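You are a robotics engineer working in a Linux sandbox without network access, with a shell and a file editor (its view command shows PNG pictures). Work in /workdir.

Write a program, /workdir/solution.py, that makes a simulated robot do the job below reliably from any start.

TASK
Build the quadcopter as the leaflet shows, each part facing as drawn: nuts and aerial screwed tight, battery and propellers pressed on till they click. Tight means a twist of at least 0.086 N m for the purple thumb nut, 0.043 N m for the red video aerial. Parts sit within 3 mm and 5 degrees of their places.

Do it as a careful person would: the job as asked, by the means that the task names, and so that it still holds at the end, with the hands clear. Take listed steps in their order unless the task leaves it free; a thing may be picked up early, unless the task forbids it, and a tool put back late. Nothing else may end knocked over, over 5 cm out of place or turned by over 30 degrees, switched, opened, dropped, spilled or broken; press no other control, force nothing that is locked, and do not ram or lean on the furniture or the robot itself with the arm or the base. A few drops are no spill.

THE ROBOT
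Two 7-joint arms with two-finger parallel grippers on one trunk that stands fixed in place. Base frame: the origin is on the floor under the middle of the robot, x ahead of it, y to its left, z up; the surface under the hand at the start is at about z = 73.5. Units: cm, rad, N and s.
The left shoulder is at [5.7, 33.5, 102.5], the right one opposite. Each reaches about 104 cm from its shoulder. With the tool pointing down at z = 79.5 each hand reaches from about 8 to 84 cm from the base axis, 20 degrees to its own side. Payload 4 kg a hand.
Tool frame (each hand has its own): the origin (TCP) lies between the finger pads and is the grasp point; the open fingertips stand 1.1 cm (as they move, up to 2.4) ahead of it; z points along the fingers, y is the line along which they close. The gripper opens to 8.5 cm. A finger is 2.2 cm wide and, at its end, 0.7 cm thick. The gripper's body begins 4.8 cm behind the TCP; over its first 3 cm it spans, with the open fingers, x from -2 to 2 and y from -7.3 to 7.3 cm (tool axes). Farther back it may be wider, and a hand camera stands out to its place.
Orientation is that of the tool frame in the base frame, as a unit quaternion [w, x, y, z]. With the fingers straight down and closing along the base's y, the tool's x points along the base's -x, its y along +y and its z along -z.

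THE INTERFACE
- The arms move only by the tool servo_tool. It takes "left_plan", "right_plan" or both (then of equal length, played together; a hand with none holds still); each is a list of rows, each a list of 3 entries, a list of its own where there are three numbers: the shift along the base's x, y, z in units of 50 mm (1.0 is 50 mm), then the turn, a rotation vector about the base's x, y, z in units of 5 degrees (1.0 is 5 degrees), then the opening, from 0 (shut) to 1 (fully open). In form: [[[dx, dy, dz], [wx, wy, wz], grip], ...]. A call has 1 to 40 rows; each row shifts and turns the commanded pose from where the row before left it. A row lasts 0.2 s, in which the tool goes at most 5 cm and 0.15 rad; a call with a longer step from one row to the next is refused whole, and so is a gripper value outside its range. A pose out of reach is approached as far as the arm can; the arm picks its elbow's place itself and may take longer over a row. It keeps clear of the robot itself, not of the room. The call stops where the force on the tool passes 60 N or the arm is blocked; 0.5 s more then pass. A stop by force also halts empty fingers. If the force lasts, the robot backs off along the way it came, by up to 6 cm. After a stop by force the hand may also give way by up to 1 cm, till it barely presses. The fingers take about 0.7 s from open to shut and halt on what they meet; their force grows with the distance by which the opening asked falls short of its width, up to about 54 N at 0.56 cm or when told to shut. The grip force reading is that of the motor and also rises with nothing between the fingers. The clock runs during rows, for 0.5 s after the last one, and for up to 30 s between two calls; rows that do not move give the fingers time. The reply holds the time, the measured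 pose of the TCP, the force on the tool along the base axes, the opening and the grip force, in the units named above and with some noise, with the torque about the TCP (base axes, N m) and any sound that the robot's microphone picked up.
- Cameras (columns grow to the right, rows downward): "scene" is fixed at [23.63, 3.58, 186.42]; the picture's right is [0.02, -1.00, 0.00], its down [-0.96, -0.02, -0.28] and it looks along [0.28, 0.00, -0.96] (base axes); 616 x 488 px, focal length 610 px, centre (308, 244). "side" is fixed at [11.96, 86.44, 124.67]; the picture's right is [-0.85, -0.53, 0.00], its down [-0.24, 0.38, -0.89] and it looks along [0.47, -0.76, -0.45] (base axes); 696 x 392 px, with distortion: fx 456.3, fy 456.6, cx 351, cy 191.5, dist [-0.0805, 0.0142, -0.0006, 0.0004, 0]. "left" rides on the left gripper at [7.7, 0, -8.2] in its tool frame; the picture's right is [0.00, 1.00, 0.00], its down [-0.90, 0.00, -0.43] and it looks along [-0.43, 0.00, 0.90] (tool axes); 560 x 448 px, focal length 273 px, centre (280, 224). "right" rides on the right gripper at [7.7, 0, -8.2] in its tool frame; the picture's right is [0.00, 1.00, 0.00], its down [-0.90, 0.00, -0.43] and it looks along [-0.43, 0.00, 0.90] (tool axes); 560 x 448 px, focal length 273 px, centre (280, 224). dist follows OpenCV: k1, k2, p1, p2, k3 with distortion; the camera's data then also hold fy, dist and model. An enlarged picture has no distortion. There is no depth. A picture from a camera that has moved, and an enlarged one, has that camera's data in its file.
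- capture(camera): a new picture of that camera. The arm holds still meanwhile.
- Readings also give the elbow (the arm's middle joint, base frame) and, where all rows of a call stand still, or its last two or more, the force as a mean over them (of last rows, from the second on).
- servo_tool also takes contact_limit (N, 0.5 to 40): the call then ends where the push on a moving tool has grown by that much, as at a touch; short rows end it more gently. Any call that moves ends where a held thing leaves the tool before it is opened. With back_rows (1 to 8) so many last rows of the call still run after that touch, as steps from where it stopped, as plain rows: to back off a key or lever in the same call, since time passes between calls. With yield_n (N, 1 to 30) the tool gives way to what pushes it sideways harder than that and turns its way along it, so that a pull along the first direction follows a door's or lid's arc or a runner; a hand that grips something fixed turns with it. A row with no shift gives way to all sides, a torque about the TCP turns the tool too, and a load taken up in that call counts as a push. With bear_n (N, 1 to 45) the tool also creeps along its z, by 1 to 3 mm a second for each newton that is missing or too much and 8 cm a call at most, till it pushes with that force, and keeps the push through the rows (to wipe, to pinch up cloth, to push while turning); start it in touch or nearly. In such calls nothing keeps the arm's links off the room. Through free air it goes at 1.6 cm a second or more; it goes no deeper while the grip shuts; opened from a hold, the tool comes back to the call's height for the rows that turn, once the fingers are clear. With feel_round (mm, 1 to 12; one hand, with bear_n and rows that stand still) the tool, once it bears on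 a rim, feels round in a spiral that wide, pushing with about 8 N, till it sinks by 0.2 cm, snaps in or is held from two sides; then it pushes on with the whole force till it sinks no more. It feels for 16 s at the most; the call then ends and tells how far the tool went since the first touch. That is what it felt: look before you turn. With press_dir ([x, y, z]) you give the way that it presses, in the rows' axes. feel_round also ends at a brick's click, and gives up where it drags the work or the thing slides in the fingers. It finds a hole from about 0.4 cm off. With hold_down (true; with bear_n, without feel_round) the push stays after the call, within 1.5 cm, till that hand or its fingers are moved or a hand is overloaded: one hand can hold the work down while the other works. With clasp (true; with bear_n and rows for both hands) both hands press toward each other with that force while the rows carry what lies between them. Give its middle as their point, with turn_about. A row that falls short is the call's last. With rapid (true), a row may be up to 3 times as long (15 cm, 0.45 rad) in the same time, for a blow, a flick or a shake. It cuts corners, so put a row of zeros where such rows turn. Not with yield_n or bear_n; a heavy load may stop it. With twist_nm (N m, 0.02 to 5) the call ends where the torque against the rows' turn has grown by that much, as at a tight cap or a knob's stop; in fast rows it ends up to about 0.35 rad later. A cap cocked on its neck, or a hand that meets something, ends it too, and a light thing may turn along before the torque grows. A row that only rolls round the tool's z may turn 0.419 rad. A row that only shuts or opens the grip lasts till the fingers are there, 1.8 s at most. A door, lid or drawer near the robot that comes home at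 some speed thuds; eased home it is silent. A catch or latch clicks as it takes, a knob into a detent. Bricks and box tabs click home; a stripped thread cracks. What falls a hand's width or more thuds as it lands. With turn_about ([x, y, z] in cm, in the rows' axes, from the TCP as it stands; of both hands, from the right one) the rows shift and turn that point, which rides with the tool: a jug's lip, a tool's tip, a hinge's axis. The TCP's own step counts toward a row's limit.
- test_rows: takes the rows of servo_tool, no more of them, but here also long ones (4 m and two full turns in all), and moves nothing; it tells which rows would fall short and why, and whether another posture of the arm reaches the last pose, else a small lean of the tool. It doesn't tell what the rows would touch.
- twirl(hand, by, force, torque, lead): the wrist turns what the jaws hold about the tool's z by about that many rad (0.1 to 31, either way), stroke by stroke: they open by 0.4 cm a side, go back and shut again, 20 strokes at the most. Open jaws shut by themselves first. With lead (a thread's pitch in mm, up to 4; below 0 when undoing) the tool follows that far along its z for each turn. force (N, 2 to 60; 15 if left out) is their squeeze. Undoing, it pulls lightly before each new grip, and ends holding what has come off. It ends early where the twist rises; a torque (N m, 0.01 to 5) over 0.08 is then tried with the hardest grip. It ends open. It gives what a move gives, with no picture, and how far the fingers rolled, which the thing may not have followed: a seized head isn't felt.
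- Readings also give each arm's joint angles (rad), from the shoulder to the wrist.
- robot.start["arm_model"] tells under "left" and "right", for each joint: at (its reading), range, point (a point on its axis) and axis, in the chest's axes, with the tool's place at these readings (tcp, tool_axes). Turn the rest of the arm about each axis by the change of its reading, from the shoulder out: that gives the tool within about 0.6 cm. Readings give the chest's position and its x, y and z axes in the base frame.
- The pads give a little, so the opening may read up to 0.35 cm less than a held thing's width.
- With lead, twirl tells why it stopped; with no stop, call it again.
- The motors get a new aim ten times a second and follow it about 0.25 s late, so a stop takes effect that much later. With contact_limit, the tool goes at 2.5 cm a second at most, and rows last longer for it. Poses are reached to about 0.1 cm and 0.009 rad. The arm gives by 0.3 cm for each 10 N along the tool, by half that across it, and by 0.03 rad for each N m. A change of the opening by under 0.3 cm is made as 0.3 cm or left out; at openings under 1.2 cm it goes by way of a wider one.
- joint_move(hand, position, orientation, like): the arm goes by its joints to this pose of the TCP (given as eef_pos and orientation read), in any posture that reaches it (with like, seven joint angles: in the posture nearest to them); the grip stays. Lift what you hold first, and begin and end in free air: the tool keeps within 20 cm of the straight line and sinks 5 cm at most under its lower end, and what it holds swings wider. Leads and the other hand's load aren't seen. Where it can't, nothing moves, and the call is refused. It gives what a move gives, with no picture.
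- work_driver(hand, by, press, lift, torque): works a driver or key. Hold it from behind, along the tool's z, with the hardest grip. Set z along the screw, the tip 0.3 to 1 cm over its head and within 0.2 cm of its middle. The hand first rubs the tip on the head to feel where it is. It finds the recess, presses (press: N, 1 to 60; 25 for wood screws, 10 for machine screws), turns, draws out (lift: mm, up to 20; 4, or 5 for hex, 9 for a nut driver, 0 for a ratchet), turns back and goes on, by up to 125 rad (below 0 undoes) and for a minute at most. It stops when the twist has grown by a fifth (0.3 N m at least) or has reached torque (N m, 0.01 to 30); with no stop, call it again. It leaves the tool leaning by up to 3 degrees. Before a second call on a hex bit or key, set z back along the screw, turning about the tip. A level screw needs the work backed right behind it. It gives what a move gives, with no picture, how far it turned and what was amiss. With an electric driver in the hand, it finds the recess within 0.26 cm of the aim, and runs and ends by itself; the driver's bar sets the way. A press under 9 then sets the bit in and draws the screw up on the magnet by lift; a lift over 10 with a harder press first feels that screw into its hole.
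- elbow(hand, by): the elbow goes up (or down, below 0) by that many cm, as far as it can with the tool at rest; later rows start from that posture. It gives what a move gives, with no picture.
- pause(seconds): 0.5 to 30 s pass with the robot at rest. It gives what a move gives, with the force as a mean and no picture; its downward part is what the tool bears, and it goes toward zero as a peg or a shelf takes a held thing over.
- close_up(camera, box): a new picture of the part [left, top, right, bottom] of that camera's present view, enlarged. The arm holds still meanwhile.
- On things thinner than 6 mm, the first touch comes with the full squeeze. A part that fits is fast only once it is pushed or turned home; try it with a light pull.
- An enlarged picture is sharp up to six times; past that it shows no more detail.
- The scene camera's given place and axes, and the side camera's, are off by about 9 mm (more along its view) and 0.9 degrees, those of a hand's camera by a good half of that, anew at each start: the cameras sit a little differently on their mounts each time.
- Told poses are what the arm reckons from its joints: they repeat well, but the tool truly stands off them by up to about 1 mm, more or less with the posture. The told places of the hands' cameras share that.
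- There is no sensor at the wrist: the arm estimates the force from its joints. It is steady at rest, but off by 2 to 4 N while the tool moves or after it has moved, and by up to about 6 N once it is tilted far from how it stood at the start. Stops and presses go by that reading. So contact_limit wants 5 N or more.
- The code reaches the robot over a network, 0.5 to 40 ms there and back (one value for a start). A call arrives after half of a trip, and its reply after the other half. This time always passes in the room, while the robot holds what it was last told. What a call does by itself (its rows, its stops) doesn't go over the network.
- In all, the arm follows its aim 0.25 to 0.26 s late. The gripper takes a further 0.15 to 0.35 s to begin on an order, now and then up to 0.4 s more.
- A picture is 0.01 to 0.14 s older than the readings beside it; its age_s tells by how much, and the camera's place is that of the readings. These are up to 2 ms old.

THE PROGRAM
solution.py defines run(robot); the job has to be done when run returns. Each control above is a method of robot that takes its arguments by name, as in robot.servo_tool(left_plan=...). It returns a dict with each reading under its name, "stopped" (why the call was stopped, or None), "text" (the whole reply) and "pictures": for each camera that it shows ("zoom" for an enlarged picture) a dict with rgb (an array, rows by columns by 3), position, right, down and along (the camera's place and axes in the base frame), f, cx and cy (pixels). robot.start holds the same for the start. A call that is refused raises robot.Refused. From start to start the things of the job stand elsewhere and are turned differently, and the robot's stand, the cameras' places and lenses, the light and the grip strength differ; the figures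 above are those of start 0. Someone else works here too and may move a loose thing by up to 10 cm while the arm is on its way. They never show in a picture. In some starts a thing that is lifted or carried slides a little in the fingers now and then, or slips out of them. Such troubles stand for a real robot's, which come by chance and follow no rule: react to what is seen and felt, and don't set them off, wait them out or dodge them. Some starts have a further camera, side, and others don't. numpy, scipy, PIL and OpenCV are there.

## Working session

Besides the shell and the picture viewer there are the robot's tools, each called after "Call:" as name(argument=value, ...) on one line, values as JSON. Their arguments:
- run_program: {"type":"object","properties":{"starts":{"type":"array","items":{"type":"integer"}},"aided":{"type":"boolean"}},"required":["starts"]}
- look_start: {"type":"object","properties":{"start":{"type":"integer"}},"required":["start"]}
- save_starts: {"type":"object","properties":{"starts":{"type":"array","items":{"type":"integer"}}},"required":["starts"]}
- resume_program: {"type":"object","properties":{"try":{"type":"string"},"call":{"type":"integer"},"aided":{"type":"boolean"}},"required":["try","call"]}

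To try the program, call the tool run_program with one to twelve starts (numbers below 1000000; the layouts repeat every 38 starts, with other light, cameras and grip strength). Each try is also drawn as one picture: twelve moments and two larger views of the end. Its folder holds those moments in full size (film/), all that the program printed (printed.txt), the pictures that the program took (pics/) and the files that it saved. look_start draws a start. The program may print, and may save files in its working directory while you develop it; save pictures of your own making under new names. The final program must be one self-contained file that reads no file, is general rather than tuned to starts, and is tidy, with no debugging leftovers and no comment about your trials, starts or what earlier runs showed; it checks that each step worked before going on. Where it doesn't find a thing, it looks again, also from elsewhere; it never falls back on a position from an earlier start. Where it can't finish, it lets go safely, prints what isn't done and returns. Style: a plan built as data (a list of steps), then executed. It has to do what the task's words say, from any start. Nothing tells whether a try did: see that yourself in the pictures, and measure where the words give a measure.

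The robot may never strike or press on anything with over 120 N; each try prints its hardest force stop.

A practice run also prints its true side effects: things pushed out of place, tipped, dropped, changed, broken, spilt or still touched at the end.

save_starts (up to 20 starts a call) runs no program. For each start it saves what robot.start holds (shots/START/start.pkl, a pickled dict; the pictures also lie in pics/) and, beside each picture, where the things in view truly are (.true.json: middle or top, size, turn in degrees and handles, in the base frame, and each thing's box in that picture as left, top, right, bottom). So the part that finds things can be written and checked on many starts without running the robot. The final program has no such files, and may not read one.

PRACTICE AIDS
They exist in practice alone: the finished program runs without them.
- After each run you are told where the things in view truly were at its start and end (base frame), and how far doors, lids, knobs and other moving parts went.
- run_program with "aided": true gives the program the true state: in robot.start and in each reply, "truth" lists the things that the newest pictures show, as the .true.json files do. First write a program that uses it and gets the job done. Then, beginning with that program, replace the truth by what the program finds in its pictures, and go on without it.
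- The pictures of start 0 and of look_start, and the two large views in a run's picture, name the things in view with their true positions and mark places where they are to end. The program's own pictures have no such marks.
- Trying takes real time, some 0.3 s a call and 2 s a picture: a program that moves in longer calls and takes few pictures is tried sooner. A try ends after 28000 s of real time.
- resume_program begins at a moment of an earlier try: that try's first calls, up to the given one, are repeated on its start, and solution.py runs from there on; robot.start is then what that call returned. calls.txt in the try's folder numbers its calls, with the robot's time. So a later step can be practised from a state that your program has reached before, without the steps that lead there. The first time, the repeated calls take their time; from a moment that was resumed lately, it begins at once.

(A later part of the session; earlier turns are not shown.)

```bash
cd /workdir && cat src/k_look.py src/l_handle.py
```

```text
# ----------------------------------------------------------------------------
# Looking, with the hands' cameras.
# ----------------------------------------------------------------------------

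CALIBRATION_VIEWS = [(-130, 0, 19), (-90, 22, 22), (-45, 0, 19), (45, 0, 19), (90, -10, 27), (130, 0, 19)]
OUTWARD, INWARD = [(55, 5, 90), (55, 30, 90)], [(55, 56, -90), (55, 30, -90)]
ASLANT = [(29, 40, 0), (31, 12, 0), (58, 7, 30), (64, 30, 45), (60, 42, 180), (56, 12, 165)]
FREE, HELD, SLID = (1, 1, 1, 4, 4, 8), (0.1, 0.1, 0.03, 1, 1, 1), (0.3, 0.05, 0.5, 1, 8, 8)
PINCHED, ASKEW = (1.5, 1.5, 0.03, 0.3, 0.3, 20), (0.5, 0.5, 0.1, 0.5, 0.5, 20)
LOOSELY_SEATED, THREADED = (0.1, 0.1, 0.4, 3, 3, 5), (0.04, 0.04, 0.4, 0.7, 0.7, 1)
SLIDES = [UPRIGHT, shift(z=0.6), *(turn(axis, angle) for axis in "yz" for angle in (7, -7))]
TURNS = np.array([0, 3, -3, 6, -6, 9, -9, 12, -12, 16, -16, -20, -25])
SURE = 0.48


class Observer(Mover):
    def sweep(self, hand, stations):
        views = []
        hand.opening = FULL_OPENING
        for x, y, yaw in stations:
            self.head_for(hand, tool_at((x, y * hand.side, SURVEY_HEIGHT), yaw * hand.side))
            views += [hand.shoot((middle, 0.45), 0.5) for middle in (0.25, 0.75)]
        return views

    def survey(self):
        """Look the table over from both sides, calibrating the cameras in between."""
        for hand in self.hands:
            hand.unwind()
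        outward = {hand: self.sweep(hand, OUTWARD) for hand in self.hands}
        views = sum(outward.values(), [])
        self.take_stock(views)
        for hand in self.hands[::-1]:
            self.calibrate(hand)
            for view in outward[hand]:
                view.camera = view.told @ hand.correction
            views += self.sweep(hand, INWARD)
        self.take_stock(views)
        self.find_missing(views)

    def take_stock(self, views):
        bench = self.bench
        bench.table = Chart(views).tabletop()
        bench.floor = floor_around(bench.table), UPRIGHT
        bench.identify(views, [bench.leaflet])
        bench.identify(views, bench.parts[1:])

    def review(self):
        """Look the table over again, since something is not as it was thought to be."""
        views = []
        for hand in self.hands:
            self.park(self.hands[hand is self.hands[0]])
            hand.unwind()
            views += self.sweep(hand, INWARD + OUTWARD)
        self.bench.remodel()
        self.bench.confirm(views)
        self.seek(views)
        self.find_missing(views)

    def find_missing(self, views):
        """Look from further sides for what the views did not show, and lastly on the drone."""
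        for hand in self.hands:
            if self.bench.missing():
                views = views + self.sweep(hand, ASLANT)
                self.seek(views)
        for part in self.bench.missing():
            if part.kind.grips and self.bench.base.pose is not None:
                part.pose = shift(z=ROOF + 1) @ self.bench.base.pose
                self.examine(part, 11 - part.shape.radius)

    def seek(self, views):
        """Seek what is missing, first as it usually lies and then any way up, and examine what turns up."""
        bench = self.bench
        missing = bench.missing()
        if missing:
            bench.identify(views, missing)
        for part in (part for part in missing if part.kind.grips):
            if part.pose is not None:
                self.examine(part)
            if part.pose is None:
                for part.pose in rummage(views, bench.looks_of(part), bench.scene(UP, np.inf), bench.table)[:2]:
                    if self.examine(part):
                        break

    def examine(self, part, margin=2):
        """Look at a part's place from all round to see just how it lies; whether it is there."""
        bench, kind = self.bench, self.bench.looks_of(part)
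        middle, views = part.middle, []
        hand = min(self.hands, key=lambda hand: abs(np.linalg.norm((middle - hand.shoulder)[:2]) - 50))
        hand.opening = FULL_OPENING
        for roll in (-140, -70, 0, 70, 140):
            facing = hand.bearing(tool_at(middle, 0)) + 180 + roll
            for lean, distance in ((10, 23), (0, 26), (25, 30), (-15, 26), (30, 42), (0, 40)):
                T = hand.aimed_at(middle, facing, lean, distance)
                if hand.strain(T) < 0.9 and bench.room(form_of_hand(FULL_OPENING), T) > 2.5:
                    self.head_for(hand, T)
                    views.append(hand.shoot_at([middle], kind.shape.radius + margin))
                    break
        scene = bench.scene(middle, kind.shape.radius + margin + 10, bench.pieces_of(part))
        guesses = [*rummage(views, kind, scene, bench.table), part.pose] if views else []
        part.pose = pin_down(views, kind, guesses, [*scene, bench.floor]) if guesses else None
        if kind is NUT and part.pose is not None:
            part.pose = right_way_up(views, part.pose)
        return part.pose is not None

    def calibrate(self, hand):
        """Look at one part from all round, and correct the camera's mount till the views agree."""
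        def tour(part):
            facing = hand.bearing(tool_at(part.middle, 0)) + 180
            return np.array([hand.aimed_at(part.middle, facing + roll, lean, distance)
                             for roll, lean, distance in CALIBRATION_VIEWS])

        def drawback(part):
            room = min(self.bench.room(form_of_hand(FULL_OPENING), T) for T in tour(part))
            return hand.strain(tour(part)).max() + (room < 3) + 0.3 * (part.shape.radius < 4) + 0.2 * (part.kind in PROPELLERS)

        targets = [part for part in self.bench.known() if part.kind.grips and part.kind.period]
        for part in sorted(targets, key=drawback)[:4]:
            sightings = []
            for T in tour(part):
                self.head_for(hand, T)
                view = hand.shoot_at(part.cloud, 1.5)
                around_it = self.surroundings(hand, view, part)
                found = fit([view], part.shape, part.pose, around_it, (2, 2, 0.3, 0.3, 0.3, 10), 2.0)
                found = fit([view], part.shape, found.pose, around_it, FREE, 0.4)
                if found.score > 0.5:
                    sightings.append((view, found.pose))
            if len(sightings) >= 5 and hand.calibrate(sightings, part.shape) < 0.07:
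                return
        raise Trouble(f"the {hand.name} camera could not be calibrated")

    def surroundings(self, hand, view, *but):
        """What else may show near some parts: the hand itself, its load and their neighbours."""
        scene = self.bench.scene(but[0].middle, but[0].shape.radius + 3, [*but, hand.load, self.bench.leaflet])
        scene += [(view.fingers, view.tool), self.bench.floor]
        if hand.load and hand.load not in but:
            scene.append((hand.load.shape, view.tool @ hand.load_pose))
        return scene

    def spot(self, hand, part):
        """Measure a part that should lie about where it was last seen."""
        view = hand.shoot_at(part.cloud, 1.2)
        around_it = self.surroundings(hand, view, part)
        guesses = [part.pose @ turn("z", spin) for spin in ((0, 90, 180, 270) if part.kind is CONTROLLER else (0,))]
        height_shows = tilt_of(part.pose) > 5 and unit(view.eye - part.middle)[2] < 0.41
        fits = [fit([view], part.shape, guess, around_it, ASKEW if height_shows else ON_TABLE, 0.8) for guess in guesses]
        merits = [found.score * likeness(view, part.shape, found.pose, around_it) for found in fits]
        if max(merits) < 0.4:
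            part.pose = None
            raise Trouble(f"the {part.kind.name} is not where it was")
        part.pose = fits[np.argmax(merits)].pose

    def measure_grasp(self, hand, part, grip):
        """Measure a part that the fingers have just shut on, which may have turned it; its pose in the hand.

        If other things hide it, it is taken to be where it was just seen.
        """
        view = hand.shoot_at(part.cloud, 0.8)
        point = apply(part.pose, grip.point)
        guesses = [about(point, turn("z", angle)) @ part.pose for angle in 2 * TURNS[:9]]
        found = best_fit(view, part.shape, guesses, self.surroundings(hand, view, part), PINCHED, 0.4)
        if found.seen < 40:
            return inverse(view.tool) @ part.pose
        return inverse(view.tool) @ found.pose if found.score > SURE else None

    def measure_load(self, hand, view):
        """Measure how the load sits in the fingers. It may have turned a little, but not slid."""
        part = hand.load
        part.pose = view.tool @ hand.load_pose
        point = apply(hand.load_pose, hand.grip.point)
        around_it = self.surroundings(hand, view, part)
        found = fit([view], part.shape, part.pose, around_it, HELD, 0.3, view.tool)
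        if found.score < 0.7 or apart(part.shape, part.pose, found.pose) > 0.12:
            guesses = [view.tool @ about(point, slide) @ hand.load_pose for slide in SLIDES]
            slid = best_fit(view, part.shape, guesses, around_it, SLID, 0.6, view.tool, max(0.75, found.score))
            found = slid if slid.score > found.score + 0.1 * (found.score > SURE) else found
        load_pose = inverse(view.tool) @ found.pose
        if found.score < SURE or np.linalg.norm(apply(load_pose, hand.grip.point) - point) > 0.2:
            raise Trouble(f"the {part.kind.name} has slid in the fingers")
        part.pose, hand.load_pose = found.pose, load_pose

    def measure_drone(self, hand, view, span):
        bench = self.bench
        point = hand.tool[:3, 3]
        guesses = [about(point, turn("z", angle)) @ bench.base.pose for angle in TURNS]
        around_it = self.surroundings(hand, view, *bench.built.values())
        found = best_fit(view, bench.drone.shape, guesses, around_it, ON_TABLE, span)
        if found.score < SURE:
            raise Trouble("the drone is not where it was")
        bench.base.pose = found.pose

    def measure_host(self, hand, view, host, span):
        """Measure the drone, and then the part of it that is to take another, as that has some play."""
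        self.measure_drone(hand, view, span)
        if host is not self.bench.base:
            around_it = self.surroundings(hand, view, host)
            host.pose = fit([view], host.shape, host.pose, around_it, (0.1, 0.1, 0.01, 0.03, 0.03, 1), 0.2).pose


# ----------------------------------------------------------------------------
# Handling: taking parts up and setting them down.
# ----------------------------------------------------------------------------

MOST_MOVES = 12


class Handler(Observer):
    site = None

    def approach(self, transfer):
        transfer.hand.opening = min(FULL_OPENING, transfer.grip.width + 2.5)
        self.travel(transfer.hand, transfer.part.pose @ transfer.hold @ STAND_OFF)

    def close_in(self, transfer):
        """Bring the fingers round a part and shut them; whether they then stand as wide as its grip."""
        hand, tool = transfer.hand, transfer.part.pose @ transfer.hold
        hand.opening = transfer.opening
        hand.go(tool @ shift(z=-3.5), tool @ shift(z=-2.5))
        if not hand.go(tool, contact_limit=8):
            return False
        hand.set_opening(0)
        return abs(hand.width + 0.1 - transfer.grip.width) < 0.35

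    def grasp(self, transfer):
        part, hand, grip = transfer.part, transfer.hand, transfer.grip
        tool = part.pose @ transfer.hold
        load_pose = self.measure_grasp(hand, part, grip) if self.close_in(transfer) else None
        if load_pose is None:
            hand.shunned.append((tool, max(0.9, 2 * hand.strain(tool))))
            hand.set_opening(max(transfer.opening, hand.width))
            hand.go(tool @ shift(z=-5))
            if part.base is None:
                part.pose = None
            raise Trouble(f"the fingers did not get hold of the {part.kind.name}")
        part.pose = hand.tool @ load_pose
        hand.load, hand.grip, hand.load_pose, hand.origin = part, grip, load_pose, part.pose

    def take(self, transfer):
        """Take up a part as planned; False if it lies so differently that it has to be planned anew."""
        part, hand, planned = transfer.part, transfer.hand, transfer.part.pose
        self.approach(transfer)
        self.spot(hand, part)
        if not part.kind.period:
            part.pose = part.pose @ turn("z", yaw_of(inverse(part.pose) @ planned))
        if apart(part.shape, planned, part.pose) > 0.8:
            return False
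        self.grasp(transfer)
        way = way_out(self.bench, hand)
        hand.go(*([shift(*way) @ hand.tool] if way[:2].any() else []), shift(*way + 1.2 * UP) @ hand.tool)
        self.check_load(hand)
        return True

    def lower(self, hand, goal, force=8):
        """Lower the load toward a pose till it touches; how high above that pose it is then."""
        hand.go(shift(z=hand.tool[2, 3] - (goal @ inverse(hand.load_pose))[2, 3]) @ goal @ inverse(hand.load_pose))
        hand.slide(-(self.height_over(hand, goal) + 1.0) * UP, 0.2, contact_limit=force)
        self.check_load(hand)
        return self.height_over(hand, goal)

    def touch_down(self, hand, goal):
        """Lower the load onto the table, once more if it stops early, as the force reading may mislead."""
        height = self.lower(hand, goal, 6)
        return self.lower(hand, goal, 6) if height > 0.3 else height

    def height_over(self, hand, goal):
        return (hand.tool @ hand.load_pose)[2, 3] - goal[2, 3]

    def release(self, hand, play=0.7):
        if hand.load:
            hand.load.pose, hand.load = hand.tool @ hand.load_pose, None
            hand.set_opening(hand.grip.width + play)
        hand.go(hand.tool @ STAND_OFF)

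    def set_down(self, hand, goal):
        part = hand.load
        self.travel(hand, shift(z=1.8) @ goal @ inverse(hand.load_pose))
        if self.touch_down(hand, goal) > 1.3:
            raise Trouble(f"the {part.kind.name} met something where it was to be set down")
        self.release(hand)
        part.pose = goal
        if tilt_of(goal) < 5:
            return self.spot(hand, part)
        hand.slide(-6 * hand.tool[:3, 2])
        if not self.examine(part):
            raise Trouble(f"the {part.kind.name} is not where it was set down")

    def let_go(self, hand):
        """Put back what the hand holds, and raise the hand."""
        if hand.load and hand.load.base is None:
            hand.slide(1.5 * UP)
            self.check_load(hand)
            part, goal = hand.load, best_berth(self.bench, hand, self.site)
            self.head_for(hand, shift(z=2.5) @ goal @ inverse(hand.load_pose))
            self.touch_down(hand, goal)
            self.release(hand, 1.4)
            part.pose = goal
        if hand.load:
            self.release(hand)
        for _ in range(3):
            if hand.tool[2, 3] < TABLE + 17:
                hand.slide((TABLE + 18 - hand.tool[2, 3]) * UP)

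    def carry(self, part, choose):
        """Move a part as the choice has it, choosing anew if it is found elsewhere."""
        entangled = self.bench.room(part.shape, part.pose, [part]) < 0.3
        for _ in range(4):
            transfer = choose()
            if transfer is None:
                raise Trouble(f"there is no way to take the {part.kind.name}")
            if self.take(transfer):
                self.set_down(transfer.hand, transfer.goal)
                if entangled:
                    self.review()
                return
        raise Trouble(f"the {part.kind.name} keeps moving")

    def rake(self, part):
        """Draw a part over the table with the fingertips, to where it may be taken."""
        for measured in (False, True):
            choice = best_rake(self.bench, self.hands, part)
            if choice is None:
                raise Trouble(f"there is no way to take the {part.kind.name}")
            hand, tool, way = choice
            hand.opening = RAKE_OPENING
            self.travel(hand, shift(z=4) @ tool)
            if not measured:
                self.spot(hand, part)
        if hand.go(tool, contact_limit=6):
            hand.slide(way, 0.5, contact_limit=10)
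        hand.slide(8 * UP)
        self.review()

    def drag_drone(self):
        """Drag the drone a little way over the table, clear of other parts and better within reach."""
        choice = best_drag(self.bench, self.hands)
        if choice is None:
            raise Trouble("there is no way to drag the drone")
        transfer, way = choice
        hand, base = transfer.hand, self.bench.base
        self.approach(transfer)
        self.measure_drone(hand, hand.shoot_at(base.cloud), 1.0)
        if self.close_in(transfer):
            start = hand.tool
            hand.slide(way, 0.5, contact_limit=15)
            base.pose = hand.tool @ inverse(start) @ base.pose
        hand.set_opening(max(transfer.opening, hand.width))
        self.release(hand)
        self.review()

    def relay(self, part):
        step = next(step for step in PLAN if step.kind is part.kind and step.name not in self.bench.built)
        seats = [flat(*self.site, TABLE) @ place_in_drone(step) @ turn("z", spin) for spin in part.kind.spins]
        self.carry(part, lambda: best_relay(self.bench, self.hands, part, self.site, seats))

    def move_aside(self, part):
        """Set a part down in a better place. If it can't be taken, move a neighbour, or rake it, or pinch it somehow."""
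        bench = self.bench
        for mover in [part, *bench.neighbours(part.shape, part.pose, 4.0, [part])]:
            if can_be_taken(bench, self.hands, mover, mover.pose):
                return self.relay(mover)
        if best_rake(bench, self.hands, part):
            return self.rake(part)
        part.pinches = seek_pinches(bench, self.hands, part)
        if can_be_taken(bench, self.hands, part, part.pose):
            return self.relay(part)
        if part not in bench.neighbours(bench.drone.shape, bench.base.pose, 3.0):
            raise Trouble(f"there is no way to take the {part.kind.name}")
        self.drag_drone()

    def prepare_site(self):
        """Choose where to build, clear that place and bring the bottom plate there."""
        bench = self.bench
        if bench.base.pose is None:
            raise Trouble(f"the {BASE} was not found")
        self.site = best_site(bench, self.hands)
        goal = flat(*self.site, TABLE)
        moved = apart(BOTTOM.shape, goal, bench.base.pose) > 0.5
        for _ in range(MOST_MOVES):
            hampering = [part for part in bench.loose()
                         if in_the_way(self.site, part, part.pose) and (moved or part.kind not in EARLY)]
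            if moved and not hampering and not can_be_taken(bench, self.hands, bench.base, bench.base.pose):
                hampering = bench.neighbours(BOTTOM.shape, bench.base.pose, 4.0)
            if not hampering:
                break
            self.move_aside(hampering[0])
        if moved:
            self.carry(bench.base, lambda: best_transfer(bench, self.hands, bench.base, bench.base.pose, [goal], False))
```

```bash
cd /workdir && cp solution.py bak/solution_ctx9b_clean.py && md5sum solution.py && grep -n "open(\|pickle\|truth\b.*robot\|robot.start\[\"truth\|print(" solution.py
```

```text
7c91f44c8a0b0bd476ef949f45506214  solution.py
2434:    print(f"Trouble: {trouble}.")
2445:    print("Not done: " + ", ".join(name for name, *_ in jobs) if jobs else "The quadcopter is built.")
```

Call:
run_program(starts=[28,29,30,31,32,33,34,35,36,37])

```text
start 28: the program ran to its end; ended at 1779 s after 651 calls; force stops 0; side effects: none; picture: runs/055_start28/film.png
truly, at the start (base frame, cm): drone bottom plate middle [46.0, -3.3, 76.2], turned 0.0 degrees; blue motor driver board middle [33.9, -7.5, 74.1], turned -179.0 degrees; purple flight controller middle [57.5, -3.8, 74.1], turned -115.0 degrees; small drone camera middle [47.7, 20.6, 74.8], turned 179.0 degrees; drone top plate middle [38.7, 48.0, 74.1], turned -49.0 degrees; red motor arm middle [32.4, 7.3, 76.0], turned 67.0 degrees; red motor arm middle [37.9, 29.1, 76.0], turned 8.0 degrees; white motor arm middle [39.6, 14.2, 76.0], turned 89.0 degrees; white motor arm middle [60.7, 13.0, 76.0], turned -106.0 degrees; purple thumb nut middle [62.2, 47.8, 74.4], turned -149.0 degrees; purple thumb nut middle [54.6, 21.3, 74.4], turned -18.0 degrees; purple thumb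 nut middle [71.6, 24.7, 74.4], turned 101.0 degrees; purple thumb nut middle [60.4, 38.7, 74.4], turned 114.0 degrees; red video aerial middle [53.9, 9.2, 74.3], turned 107.0 degrees; grey flight battery middle [50.4, -30.9, 75.0], turned -123.0 degrees; yellow propeller middle [30.9, -24.4, 74.6], turned 2.0 degrees
truly, at the end (base frame, cm): drone bottom plate middle [46.5, -2.6, 76.2], turned -17.0 degrees; blue motor driver board middle [46.7, -1.7, 75.0], turned -17.0 degrees; purple flight controller middle [46.5, -2.5, 76.0], turned -17.0 degrees; small drone camera middle [44.4, -9.1, 75.7], turned -17.0 degrees; drone top plate middle [46.5, -2.6, 78.0], turned -17.0 degrees; red motor arm middle [50.7, -10.4, 76.0], turned -63.0 degrees; red motor arm middle [38.5, -6.7, 76.0], turned -151.0 degrees; white motor arm middle [54.4, 1.9, 76.0], turned 30.0 degrees; white motor arm middle [42.2, 5.5, 76.0], turned 119.0 degrees; purple thumb nut middle [50.8, -0.2, 78.6], turned -139.0 degrees; purple thumb nut middle [48.7, -6.7, 78.6], turned -65.0 degrees; purple thumb nut middle [44.3, 1.8, 78.6], turned 67.0 degrees; purple thumb nut middle [42.2, -4.7, 78.6], turned 94.0 degrees; red video aerial middle [48.4, 3.7, 81.5], turned 82.0 degrees; grey flight battery middle [46.5, -2.4, 79.3], turned -18.0 degrees; yellow propeller middle [36.8, -9.1, 78.8], turned -32.0 degrees
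Trouble: the white arm is not where it was.
Trouble: the fingers did not get hold of the yellow propeller.
The quadcopter is built.

start 29: the program ran to its end; ended at 1783 s after 661 calls; force stops 0; side effects: none; picture: runs/055_start29/film.png
truly, at the start (base frame, cm): drone bottom plate middle [62.0, 0.0, 76.2], turned -89.0 degrees; blue motor driver board middle [60.7, 22.6, 74.1], turned -177.0 degrees; purple flight controller middle [49.2, 6.8, 74.1], turned 122.0 degrees; small drone camera middle [43.5, 21.1, 74.8], turned -163.0 degrees; drone top plate middle [58.6, 35.1, 74.1], turned 80.0 degrees; red motor arm middle [42.9, 34.5, 76.0], turned 83.0 degrees; red motor arm middle [90.3, 24.9, 76.0], turned -25.0 degrees; white motor arm middle [69.8, 12.5, 76.0], turned -48.0 degrees; white motor arm middle [53.9, 14.5, 76.0], turned -171.0 degrees; purple thumb nut middle [66.7, 48.0, 74.4], turned 157.0 degrees; purple thumb nut middle [61.7, 9.7, 74.4], turned -14.0 degrees; purple thumb nut middle [46.0, -2.9, 74.4], turned 146.0 degrees; purple thumb nut middle [79.9, 40.0, 74.4], turned -168.0 degrees; red video aerial middle [73.5, -3.9, 74.3], turned -16.0 degrees; grey flight battery middle [72.8, -20.4, 75.0], turned -178.0 degrees; yellow propeller middle [43.3, -14.6, 74.6], turned -87.0 degrees
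truly, at the end (base frame, cm): drone bottom plate middle [53.1, -4.7, 76.2], turned -116.0 degrees; blue motor driver board middle [53.9, -5.2, 75.0], turned -116.0 degrees; purple flight controller middle [53.2, -4.8, 76.0], turned -116.0 degrees; small drone camera middle [46.9, -1.7, 75.7], turned -116.0 degrees; drone top plate middle [53.1, -4.7, 78.0], turned -116.0 degrees; red motor arm middle [44.7, -7.8, 76.0], turned -159.0 degrees; red motor arm middle [50.2, 3.7, 76.0], turned 111.0 degrees; white motor arm middle [61.7, -1.8, 76.0], turned 21.0 degrees; white motor arm middle [56.2, -13.3, 76.0], turned -69.0 degrees; purple thumb nut middle [51.7, -0.2, 78.6], turned 102.0 degrees; purple thumb nut middle [48.7, -6.3, 78.6], turned -46.0 degrees; purple thumb nut middle [54.7, -9.3, 78.6], turned 133.0 degrees; purple thumb nut middle [57.8, -3.2, 78.6], turned 169.0 degrees; red video aerial middle [59.0, -7.6, 81.5], turned 120.0 degrees; grey flight battery middle [53.2, -4.8, 79.3], turned -116.0 degrees; yellow propeller middle [48.0, 5.7, 78.8], turned -129.0 degrees
Trouble: the red arm met something where it was to be set down.
The quadcopter is built.

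start 30: the program ran to its end; ended at 1720 s after 637 calls; force stops 0; side effects: none; picture: runs/055_start30/film.png
truly, at the start (base frame, cm): drone bottom plate middle [49.6, -3.4, 76.2], turned -83.0 degrees; blue motor driver board middle [34.2, -0.4, 74.1], turned 67.0 degrees; purple flight controller middle [36.6, 23.6, 74.1], turned 126.0 degrees; small drone camera middle [44.3, -41.2, 74.8], turned -61.0 degrees; drone top plate middle [40.9, 40.9, 74.1], turned -175.0 degrees; red motor arm middle [63.8, 9.6, 76.0], turned 86.0 degrees; red motor arm middle [66.3, -6.2, 76.0], turned -105.0 degrees; white motor arm middle [56.9, 40.6, 76.0], turned -6.0 degrees; white motor arm middle [74.2, 29.8, 76.0], turned -170.0 degrees; purple thumb nut middle [36.7, 5.2, 74.4], turned -2.0 degrees; purple thumb nut middle [32.6, 37.4, 74.4], turned 119.0 degrees; purple thumb nut middle [53.1, 9.1, 74.4], turned 129.0 degrees; purple thumb nut middle [32.2, 8.0, 74.4], turned -86.0 degrees; red video aerial middle [45.8, 30.9, 74.3], turned -97.0 degrees; grey flight battery middle [66.0, -33.4, 75.0], turned 33.0 degrees; yellow propeller middle [30.3, -23.2, 74.6], turned 127.0 degrees
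truly, at the end (base frame, cm): drone bottom plate middle [50.9, -3.1, 76.2], turned -125.0 degrees; blue motor driver board middle [51.7, -3.7, 75.0], turned -125.0 degrees; purple flight controller middle [51.0, -3.2, 76.0], turned -125.0 degrees; small drone camera middle [45.3, 0.9, 75.7], turned -125.0 degrees; drone top plate middle [50.9, -3.1, 78.0], turned -125.0 degrees; red motor arm middle [49.4, 5.7, 76.0], turned 102.0 degrees; red motor arm middle [42.1, -4.8, 76.0], turned -169.0 degrees; white motor arm middle [52.6, -12.1, 76.0], turned -79.0 degrees; white motor arm middle [59.9, -1.5, 76.0], turned 12.0 degrees; purple thumb nut middle [46.3, -4.0, 78.6], turned -55.0 degrees; purple thumb nut middle [55.8, -2.4, 78.6], turned 64.0 degrees; purple thumb nut middle [50.2, 1.6, 78.6], turned 77.0 degrees; purple thumb nut middle [51.8, -7.9, 78.6], turned -124.0 degrees; red video aerial middle [56.2, -6.9, 81.5], turned 15.0 degrees; grey flight battery middle [51.0, -3.2, 79.3], turned -125.0 degrees; yellow propeller middle [51.8, -14.9, 78.8], turned 160.0 degrees
The quadcopter is built.

start 31: the program ran to its end; ended at 2076 s after 791 calls; force stops 0; side effects: none; picture: runs/055_start31/film.png
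truly, at the start (base frame, cm): drone bottom plate middle [67.9, -10.1, 76.2], turned -86.0 degrees; blue motor driver board middle [63.1, 11.3, 74.1], turned -144.0 degrees; purple flight controller middle [54.3, -0.3, 74.1], turned 134.0 degrees; small drone camera middle [47.5, -23.3, 74.8], turned -95.0 degrees; drone top plate middle [65.3, 31.3, 74.1], turned -88.0 degrees; red motor arm middle [46.0, -10.7, 76.0], turned 95.0 degrees; red motor arm middle [54.7, 19.9, 76.0], turned -174.0 degrees; white motor arm middle [74.9, 3.0, 76.0], turned -7.0 degrees; white motor arm middle [96.3, 23.7, 76.0], turned -98.0 degrees; purple thumb nut middle [70.7, 20.3, 74.4], turned -152.0 degrees; purple thumb nut middle [56.1, 9.2, 74.4], turned 85.0 degrees; purple thumb nut middle [47.8, 25.0, 74.4], turned 79.0 degrees; purple thumb nut middle [65.1, 22.4, 74.4], turned 110.0 degrees; red video aerial middle [67.1, 31.5, 75.0], turned -169.0 degrees; grey flight battery middle [75.2, -28.5, 75.0], turned -157.0 degrees; yellow propeller middle [51.8, -33.9, 74.6], turned -60.0 degrees
truly, at the end (base frame, cm): drone bottom plate middle [58.4, -6.4, 76.2], turned -89.0 degrees; blue motor driver board middle [59.4, -6.4, 75.0], turned -89.0 degrees; purple flight controller middle [58.6, -6.3, 76.0], turned -89.0 degrees; small drone camera middle [51.5, -6.5, 75.7], turned -89.0 degrees; drone top plate middle [58.4, -6.4, 78.0], turned -89.0 degrees; red motor arm middle [52.4, -12.9, 76.0], turned -132.0 degrees; red motor arm middle [52.1, -0.1, 76.0], turned 138.0 degrees; white motor arm middle [64.9, 0.1, 76.0], turned 47.0 degrees; white motor arm middle [65.1, -12.7, 76.0], turned -43.0 degrees; purple thumb nut middle [61.9, -3.0, 78.6], turned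 151.0 degrees; purple thumb nut middle [55.2, -9.8, 78.6], turned 55.0 degrees; purple thumb nut middle [62.0, -9.7, 78.6], turned 43.0 degrees; purple thumb nut middle [55.1, -3.0, 78.6], turned 44.0 degrees; red video aerial middle [65.0, -6.3, 81.5], turned 119.0 degrees; grey flight battery middle [58.6, -6.4, 79.3], turned -89.0 degrees; yellow propeller middle [49.2, 0.7, 78.8], turned -102.0 degrees
Trouble: the drone is not where it was.
Trouble: the aerial is not where it was.
The quadcopter is built.

start 32: the program ran to its end; ended at 2254 s after 904 calls; force stops 0; side effects: none; picture: runs/055_start32/film.png
truly, at the start (base frame, cm): drone bottom plate middle [64.3, 4.7, 76.2], turned 95.0 degrees; blue motor driver board middle [51.7, 3.4, 74.1], turned -175.0 degrees; purple flight controller middle [75.4, 27.7, 74.1], turned -115.0 degrees; small drone camera middle [49.5, -31.8, 74.8], turned 98.0 degrees; drone top plate middle [57.9, 47.7, 74.1], turned -88.0 degrees; red motor arm middle [57.5, 33.2, 76.0], turned -83.0 degrees; red motor arm middle [56.5, 21.6, 76.0], turned 178.0 degrees; white motor arm middle [63.2, 58.2, 76.0], turned -2.0 degrees; white motor arm middle [85.8, -0.4, 76.0], turned -40.0 degrees; purple thumb nut middle [76.9, 57.4, 74.4], turned 36.0 degrees; purple thumb nut middle [48.5, 23.7, 74.4], turned 135.0 degrees; purple thumb nut middle [70.8, 43.8, 74.4], turned -7.0 degrees; purple thumb nut middle [67.7, 28.3, 74.4], turned 117.0 degrees; red video aerial middle [55.4, 46.3, 74.6], turned -172.0 degrees; grey flight battery middle [81.1, 11.4, 75.0], turned -165.0 degrees; yellow propeller middle [53.2, -11.0, 74.6], turned 121.0 degrees
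truly, at the end (base frame, cm): drone bottom plate middle [65.9, 29.0, 76.2], turned 79.0 degrees; blue motor driver board middle [65.0, 29.2, 75.0], turned 79.0 degrees; purple flight controller middle [65.7, 29.1, 76.0], turned 79.0 degrees; small drone camera middle [72.6, 27.7, 75.7], turned 79.0 degrees; drone top plate middle [65.9, 29.0, 78.0], turned 79.0 degrees; red motor arm middle [73.4, 34.0, 76.0], turned 33.0 degrees; red motor arm middle [70.8, 21.6, 76.0], turned -56.0 degrees; white motor arm middle [60.7, 36.6, 76.0], turned 125.0 degrees; white motor arm middle [58.3, 24.0, 76.0], turned -145.0 degrees; purple thumb nut middle [61.8, 26.4, 78.6], turned -10.0 degrees; purple thumb nut middle [68.4, 25.1, 78.6], turned 102.0 degrees; purple thumb nut middle [63.1, 33.1, 78.6], turned -31.0 degrees; purple thumb nut middle [69.8, 31.7, 78.6], turned -34.0 degrees; red video aerial middle [59.5, 30.3, 81.5], turned 61.0 degrees; grey flight battery middle [65.8, 29.1, 79.3], turned 79.0 degrees; yellow propeller middle [73.4, 20.1, 78.8], turned 63.0 degrees
Trouble: the left hand fell short of its pose.
Trouble: the aerial is not where it was.
The quadcopter is built.

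start 33: the program ran to its end; ended at 1625 s after 597 calls; force stops 0; side effects: none; picture: runs/055_start33/film.png
truly, at the start (base frame, cm): drone bottom plate middle [67.4, -8.2, 76.2], turned 83.0 degrees; blue motor driver board middle [48.4, 16.0, 74.1], turned 161.0 degrees; purple flight controller middle [63.7, 11.1, 74.1], turned 8.0 degrees; small drone camera middle [45.5, -10.9, 74.8], turned 23.0 degrees; drone top plate middle [47.7, 38.2, 74.1], turned -173.0 degrees; red motor arm middle [55.4, 12.1, 76.0], turned -99.0 degrees; red motor arm middle [74.8, 7.5, 76.0], turned 98.0 degrees; white motor arm middle [48.3, 25.1, 76.0], turned -160.0 degrees; white motor arm middle [42.1, 4.5, 76.0], turned -42.0 degrees; purple thumb nut middle [61.4, 5.6, 74.4], turned 103.0 degrees; purple thumb nut middle [65.9, 37.1, 74.4], turned 17.0 degrees; purple thumb nut middle [57.6, 44.2, 74.4], turned 138.0 degrees; purple thumb nut middle [60.7, 33.1, 74.4], turned 112.0 degrees; red video aerial middle [49.9, -1.1, 74.3], turned 153.0 degrees; grey flight battery middle [73.5, -33.8, 75.0], turned 108.0 degrees; yellow propeller middle [43.7, -33.9, 74.6], turned 118.0 degrees
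truly, at the end (base frame, cm): drone bottom plate middle [55.4, -3.1, 76.2], turned 42.0 degrees; blue motor driver board middle [54.8, -2.4, 75.0], turned 42.0 degrees; purple flight controller middle [55.3, -3.0, 76.0], turned 42.0 degrees; small drone camera middle [60.0, -8.2, 75.7], turned 42.0 degrees; drone top plate middle [55.4, -3.1, 78.0], turned 42.0 degrees; red motor arm middle [64.3, -3.3, 76.0], turned -1.0 degrees; red motor arm middle [54.9, -12.0, 76.0], turned -91.0 degrees; white motor arm middle [55.7, 6.1, 76.0], turned 89.0 degrees; white motor arm middle [46.2, -2.6, 76.0], turned 179.0 degrees; purple thumb nut middle [60.1, -3.2, 78.6], turned 44.0 degrees; purple thumb nut middle [50.5, -2.7, 78.6], turned -7.0 degrees; purple thumb nut middle [55.0, -7.8, 78.6], turned 101.0 degrees; purple thumb nut middle [55.6, 1.8, 78.6], turned 61.0 degrees; red video aerial middle [51.0, 1.8, 81.5], turned 77.0 degrees; grey flight battery middle [55.3, -3.0, 79.3], turned 42.0 degrees; yellow propeller middle [55.8, 11.1, 78.8], turned 89.0 degrees
The quadcopter is built.

start 34: the program ran to its end; ended at 1915 s after 756 calls; force stops 0; side effects: none; picture: runs/055_start34/film.png
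truly, at the start (base frame, cm): drone bottom plate middle [70.6, -8.8, 76.2], turned 95.0 degrees; blue motor driver board middle [46.0, -6.4, 74.1], turned -71.0 degrees; purple flight controller middle [55.9, 18.7, 74.1], turned 176.0 degrees; small drone camera middle [56.1, -16.0, 74.8], turned -151.0 degrees; drone top plate middle [60.0, 39.7, 74.1], turned 69.0 degrees; red motor arm middle [72.9, 3.6, 76.0], turned 25.0 degrees; red motor arm middle [53.1, 2.5, 76.0], turned -88.0 degrees; white motor arm middle [46.7, 11.6, 76.0], turned -1.0 degrees; white motor arm middle [69.1, 23.9, 76.0], turned 109.0 degrees; purple thumb nut middle [75.3, 30.9, 74.4], turned 92.0 degrees; purple thumb nut middle [73.0, 10.1, 74.4], turned 59.0 degrees; purple thumb nut middle [50.9, 27.8, 74.4], turned -51.0 degrees; purple thumb nut middle [79.0, 11.1, 74.4], turned -40.0 degrees; red video aerial middle [75.5, 35.3, 74.3], turned 139.0 degrees; grey flight battery middle [82.1, -20.7, 75.0], turned 0.0 degrees; yellow propeller middle [49.6, -30.9, 74.6], turned 131.0 degrees
truly, at the end (base frame, cm): drone bottom plate middle [58.6, 6.2, 76.2], turned 62.0 degrees; blue motor driver board middle [57.8, 6.6, 75.0], turned 62.0 degrees; purple flight controller middle [58.5, 6.3, 76.0], turned 62.0 degrees; small drone camera middle [64.7, 3.0, 75.7], turned 63.0 degrees; drone top plate middle [58.6, 6.2, 78.0], turned 62.0 degrees; red motor arm middle [61.2, -2.3, 76.0], turned -72.0 degrees; red motor arm middle [67.0, 9.1, 76.0], turned 19.0 degrees; white motor arm middle [49.9, 3.5, 76.0], turned -161.0 degrees; white motor arm middle [55.7, 14.9, 76.0], turned 109.0 degrees; purple thumb nut middle [59.9, 1.7, 78.6], turned 57.0 degrees; purple thumb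 nut middle [57.0, 10.9, 78.6], turned -5.0 degrees; purple thumb nut middle [63.0, 7.7, 78.6], turned -84.0 degrees; purple thumb nut middle [53.9, 4.9, 78.6], turned -82.0 degrees; red video aerial middle [52.8, 9.3, 81.5], turned -129.0 degrees; grey flight battery middle [58.5, 6.3, 79.3], turned 62.0 degrees; yellow propeller middle [60.7, -5.3, 78.8], turned 167.0 degrees
Trouble: the bottom plate has shifted in the fingers.
Trouble: the bottom plate slipped out of the fingers.
The quadcopter is built.

start 35: the program ran to its end; ended at 1893 s after 719 calls; force stops 0; side effects: none; picture: runs/055_start35/film.png
truly, at the start (base frame, cm): drone bottom plate middle [49.3, 0.0, 76.2], turned -90.0 degrees; blue motor driver board middle [33.2, 11.8, 74.1], turned 66.0 degrees; purple flight controller middle [44.0, 9.9, 74.1], turned -76.0 degrees; small drone camera middle [52.1, -12.1, 74.8], turned 3.0 degrees; drone top plate middle [43.3, 46.8, 74.1], turned -92.0 degrees; red motor arm middle [33.6, 24.1, 76.0], turned 95.0 degrees; red motor arm middle [68.4, 11.4, 76.0], turned 78.0 degrees; white motor arm middle [50.1, 13.1, 76.0], turned 88.0 degrees; white motor arm middle [56.3, 35.5, 76.0], turned -35.0 degrees; purple thumb nut middle [63.1, 22.2, 74.4], turned -73.0 degrees; purple thumb nut middle [39.2, 29.4, 74.4], turned -19.0 degrees; purple thumb nut middle [56.9, 45.9, 74.4], turned -46.0 degrees; purple thumb nut middle [45.8, 21.2, 74.4], turned 1.0 degrees; red video aerial middle [34.5, 34.2, 74.3], turned 160.0 degrees; grey flight battery middle [63.0, -8.6, 75.0], turned 10.0 degrees; yellow propeller middle [33.0, -4.1, 74.6], turned -112.0 degrees
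truly, at the end (base frame, cm): drone bottom plate middle [50.6, 1.2, 76.2], turned -108.0 degrees; blue motor driver board middle [51.5, 0.9, 75.0], turned -108.0 degrees; purple flight controller middle [50.7, 1.2, 76.0], turned -108.0 degrees; small drone camera middle [44.1, 3.3, 75.7], turned -107.0 degrees; drone top plate middle [50.6, 1.2, 78.0], turned -108.0 degrees; red motor arm middle [46.5, 9.1, 76.0], turned 119.0 degrees; red motor arm middle [42.8, -3.1, 76.0], turned -151.0 degrees; white motor arm middle [58.7, 5.4, 76.0], turned 30.0 degrees; white motor arm middle [55.0, -6.8, 76.0], turned -61.0 degrees; purple thumb nut middle [46.5, -1.0, 78.6], turned -109.0 degrees; purple thumb nut middle [55.0, 3.4, 78.6], turned -44.0 degrees; purple thumb nut middle [53.0, -3.1, 78.6], turned -74.0 degrees; purple thumb nut middle [48.6, 5.4, 78.6], turned -36.0 degrees; red video aerial middle [56.9, -0.8, 81.5], turned 45.0 degrees; grey flight battery middle [50.8, 1.2, 79.3], turned -108.0 degrees; yellow propeller middle [44.1, 10.8, 78.8], turned -120.0 degrees
Trouble: the battery is not where it was.
Trouble: the thumb nut slipped out of the fingers.
Trouble: the fingers did not get hold of the yellow propeller.
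The quadcopter is built.

start 36: the program ran to its end; ended at 1971 s after 784 calls; force stops 0; side effects: none; picture: runs/055_start36/film.png
truly, at the start (base frame, cm): drone bottom plate middle [53.8, -9.1, 76.2], turned -84.0 degrees; blue motor driver board middle [38.2, -0.3, 74.1], turned 26.0 degrees; purple flight controller middle [40.9, -7.9, 74.1], turned -118.0 degrees; small drone camera middle [41.5, -16.8, 74.8], turned 132.0 degrees; drone top plate middle [52.2, 33.9, 74.1], turned 15.0 degrees; red motor arm middle [36.4, 13.0, 76.0], turned 138.0 degrees; red motor arm middle [68.5, -4.0, 76.0], turned -56.0 degrees; white motor arm middle [49.3, 10.6, 76.0], turned 101.0 degrees; white motor arm middle [56.9, 17.5, 76.0], turned 74.0 degrees; purple thumb nut middle [34.1, 23.1, 74.4], turned 79.0 degrees; purple thumb nut middle [77.8, 33.1, 74.4], turned 74.0 degrees; purple thumb nut middle [74.0, 22.8, 74.4], turned -85.0 degrees; purple thumb nut middle [57.6, 1.5, 74.4], turned 120.0 degrees; red video aerial middle [51.6, -1.3, 74.3], turned -143.0 degrees; grey flight battery middle [69.4, -18.2, 75.0], turned -135.0 degrees; yellow propeller middle [39.1, -30.6, 74.6], turned 66.0 degrees
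truly, at the end (base frame, cm): drone bottom plate middle [54.6, -14.9, 76.2], turned -116.0 degrees; blue motor driver board middle [55.4, -15.3, 75.0], turned -117.0 degrees; purple flight controller middle [54.7, -15.0, 76.0], turned -117.0 degrees; small drone camera middle [48.4, -11.8, 75.7], turned -116.0 degrees; drone top plate middle [54.6, -14.9, 78.0], turned -116.0 degrees; red motor arm middle [46.2, -17.9, 76.0], turned -160.0 degrees; red motor arm middle [51.8, -6.4, 76.0], turned 109.0 degrees; white motor arm middle [57.7, -23.5, 76.0], turned -70.0 degrees; white motor arm middle [63.2, -11.9, 76.0], turned 21.0 degrees; purple thumb nut middle [53.2, -10.4, 78.6], turned 31.0 degrees; purple thumb nut middle [56.2, -19.5, 78.6], turned 44.0 degrees; purple thumb nut middle [59.3, -13.4, 78.6], turned -125.0 degrees; purple thumb nut middle [50.2, -16.5, 78.6], turned 84.0 degrees; red video aerial middle [60.4, -17.8, 81.5], turned -95.0 degrees; grey flight battery middle [54.7, -14.9, 79.3], turned -117.0 degrees; yellow propeller middle [59.9, -25.5, 78.8], turned 50.0 degrees
Trouble: the red arm slipped out of the fingers.
Trouble: the rear left arm does not sit right.
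Trouble: the white arm slipped out of the fingers.
Trouble: the battery slipped out of the fingers.
The quadcopter is built.

start 37: the program ran to its end; ended at 2009 s after 766 calls; force stops 0; side effects: none; picture: runs/055_start37/film.png
truly, at the start (base frame, cm): drone bottom plate middle [55.2, -10.5, 76.2], turned -90.0 degrees; blue motor driver board middle [48.5, -26.8, 74.1], turned 91.0 degrees; purple flight controller middle [68.7, -33.5, 74.1], turned -67.0 degrees; small drone camera middle [47.2, 4.7, 74.8], turned -162.0 degrees; drone top plate middle [43.5, 39.5, 74.1], turned 7.0 degrees; red motor arm middle [37.4, 5.1, 76.0], turned -2.0 degrees; red motor arm middle [54.0, 2.4, 76.0], turned -94.0 degrees; white motor arm middle [61.6, 7.0, 76.0], turned -108.0 degrees; white motor arm middle [53.3, 19.1, 76.0], turned -137.0 degrees; purple thumb nut middle [67.6, 26.1, 74.4], turned 29.0 degrees; purple thumb nut middle [39.7, 18.1, 74.4], turned 136.0 degrees; purple thumb nut middle [44.7, 25.7, 74.4], turned 142.0 degrees; purple thumb nut middle [35.5, 22.3, 74.4], turned -118.0 degrees; red video aerial middle [71.4, -11.6, 74.3], turned -40.0 degrees; grey flight battery middle [71.1, -2.1, 75.0], turned 124.0 degrees; yellow propeller middle [35.7, -29.0, 74.6], turned -111.0 degrees
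truly, at the end (base frame, cm): drone bottom plate middle [50.3, -7.2, 76.2], turned -71.0 degrees; blue motor driver board middle [51.2, -6.9, 75.0], turned -71.0 degrees; purple flight controller middle [50.4, -7.2, 76.0], turned -71.0 degrees; small drone camera middle [43.8, -9.4, 75.7], turned -71.0 degrees; drone top plate middle [50.3, -7.2, 78.0], turned -71.0 degrees; red motor arm middle [42.3, -3.2, 76.0], turned 156.0 degrees; red motor arm middle [46.5, -15.3, 76.0], turned -116.0 degrees; white motor arm middle [58.6, -11.1, 76.0], turned -25.0 degrees; white motor arm middle [54.4, 1.0, 76.0], turned 64.0 degrees; purple thumb nut middle [46.1, -5.0, 78.6], turned 2.0 degrees; purple thumb nut middle [48.3, -11.4, 78.6], turned 116.0 degrees; purple thumb nut middle [54.7, -9.3, 78.6], turned 84.0 degrees; purple thumb nut middle [52.6, -2.8, 78.6], turned 123.0 degrees; red video aerial middle [56.5, -5.1, 81.5], turned -22.0 degrees; grey flight battery middle [50.4, -7.1, 79.3], turned -71.0 degrees; yellow propeller middle [60.4, -13.4, 78.8], turned -146.0 degrees
Trouble: the white arm slipped out of the fingers.
Trouble: the thumb nut slipped out of the fingers.
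Trouble: the blue propeller has slid in the fingers.
The quadcopter is built.
```

```bash
cd /workdir; ls runs/055_start28 runs/055_start28/film; ls runs/055_start28/pics | tail -5; head -c 1500 runs/055_start28/calls.txt; echo; grep -n twirl runs/055_start28/calls.txt | head -5; cat dev/t17.py
```

```text
runs/055_start28:
calls.txt
film
film.png
pics
printed.txt
solution.py

runs/055_start28/film:
00_0s.png
01_46s.png
02_91s.png
03_149s.png
04_221s.png
05_313s.png
06_439s.png
07_716s.png
08_1064s.png
09_1245s.png
10_1541s.png
11_1779s.png
696_zoom.png
699_zoom.json
699_zoom.png
705_zoom.json
705_zoom.png
1 1.0 s servo_tool
2 2.5 s joint_move
3 4.0 s servo_tool
4 6.6 s joint_move
5 9.9 s servo_tool
6 13.5 s servo_tool
7 13.5 s close_up
8 13.5 s close_up
9 16.0 s servo_tool
10 16.1 s close_up
11 16.1 s close_up
12 18.8 s servo_tool
13 22.7 s servo_tool
14 22.8 s close_up
15 22.8 s close_up
16 25.3 s servo_tool
17 25.3 s close_up
18 25.4 s close_up
19 39.6 s servo_tool
20 39.6 s close_up
21 42.6 s servo_tool
22 42.6 s close_up
23 45.7 s servo_tool
24 45.7 s close_up
25 49.5 s servo_tool
26 49.5 s close_up
27 52.2 s servo_tool
28 52.2 s close_up
29 54.8 s servo_tool
30 54.8 s close_up
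31 63.0 s servo_tool
32 63.0 s close_up
33 63.0 s close_up
34 65.5 s servo_tool
35 65.6 s close_up
36 65.6 s close_up
37 71.4 s servo_tool
38 76.0 s servo_tool
39 76.0 s close_up
40 79.0 s servo_tool
41 79.0 s close_up
42 82.1 s servo_tool
43 82.1 s close_up
44 85.9 s servo_tool
45 85.9 s close_up
46 88.7 s servo_tool
47 88.7 s close_up
48 91.2 s servo_tool
49 91.2 s close_up
50 96.2 s servo_tool
51 96.2 s close_up
52 96.2 s close_up
53 98.8 s servo_tool
54 98.8 s close_up
55 98.8 s close_up
56 117.8 s servo_tool
57 123.8 s servo_tool
58 123.8 s close_up
59 125.3 s servo_tool
60 126.8 s servo_tool
61 128.2 s servo_tool
62 128.2 s close_up
63 129.1 s servo_tool
64 132.5 s servo_tool
65 133.2 s servo_tool
66 136.2 s servo_tool
67 137.3 s servo_tool
68 138.2 s servo_tool
69 138.2 s close_up
70 141.1 s servo_tool
71 147.3 s servo_tool
72 147.3 s close_up
73 148.8 s servo_tool
74 150.3 s servo_tool
75 15
275:275 559.8 s twirl
279:279 621.9 s twirl
283:283 679.4 s twirl
318:318 770.0 s twirl
322:322 832.7 s twirl
import glob,re,sys,numpy as np
rows=[]
for d in sorted(sum([glob.glob(f'/workdir/runs/{r}_*') for r in sys.argv[1:]],[])):
    cur=None; k=0; pend=None
    for l in open(d+'/log.txt'):
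        m=re.search(r'> mount (.*?) real',l)
        if m: step=m.group(1).split()[-1]; k=0; tot=0
        m=re.search(r'fingers rolled: (\S+)',l)
        if m: tot+=float(m.group(1))
        m=re.search(r'< seated .*\[(.*?)\] tilt',l)
        if m: h=float(m.group(1).split(',')[2])
        m=re.search(r'measure_drone.*rot\[(.*?)\]',l)
        if m and pend is not None: pend.append(float(m.group(1).split(',')[2])); pend=None
        if '> tighten' in l: cur=[]; k+=1
        elif '< tighten' in l: pend=[step,d[-3:],k,h,tot,cur,float(l.split()[-1])]; rows.append(pend); cur=None
        elif cur is not None and 'bear_n' in l:
            cur.append((float(re.search(r' T(\S+)',l).group(1)),float(re.search(r' w(\S+)',l).group(1)),l.split()[1]))
for kind in ('nut','aerial'):
    R=[r for r in rows if r[0]==kind and r[2]==1]
    print(kind,len(R),'rolled',np.percentile([r[4] for r in R],[0,5,50,95,100]).round(1),'drone turned',np.percentile([r[7] for r in R if len(r)>7],[0,5,50,95,100]).round(1))
for r in rows:
    if r[6]<0.2 or r[2]>1: print(r[0][:3],r[1],r[2],'h',r[3],round(r[4],1),r[5][0][2],[int(100*c[0]) for c in r[5][1:5]],[int(100*c[0]) for c in r[5][5:-1]],'w',min(c[1] for c in r[5]),max(c[1] for c in r[5]),r[6:])
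for kind in ('nut','aerial'):
    R=[r for r in rows if r[0]==kind and r[2]==1]
    print(kind,'steps',np.bincount([len(r[5])-6 for r in R]))
    for j in range(8):
        v=[r[5][5+j][0]-np.mean([c[0] for c in r[5][1:5]]) for r in R if len(r[5])-6>j]
        print('  ',j+1,len(v),np.percentile(v,[0,10,50,90,100]).round(2))
for r in rows:
    if len(r[5])-6<6 and r[2]==1: print(r[0][:3],r[1],r[2],'h',r[3],round(r[4],1),r[5][0][2],[int(100*c[0]) for c in r[5][1:5]],[int(100*c[0]) for c in r[5][5:-1]])
```

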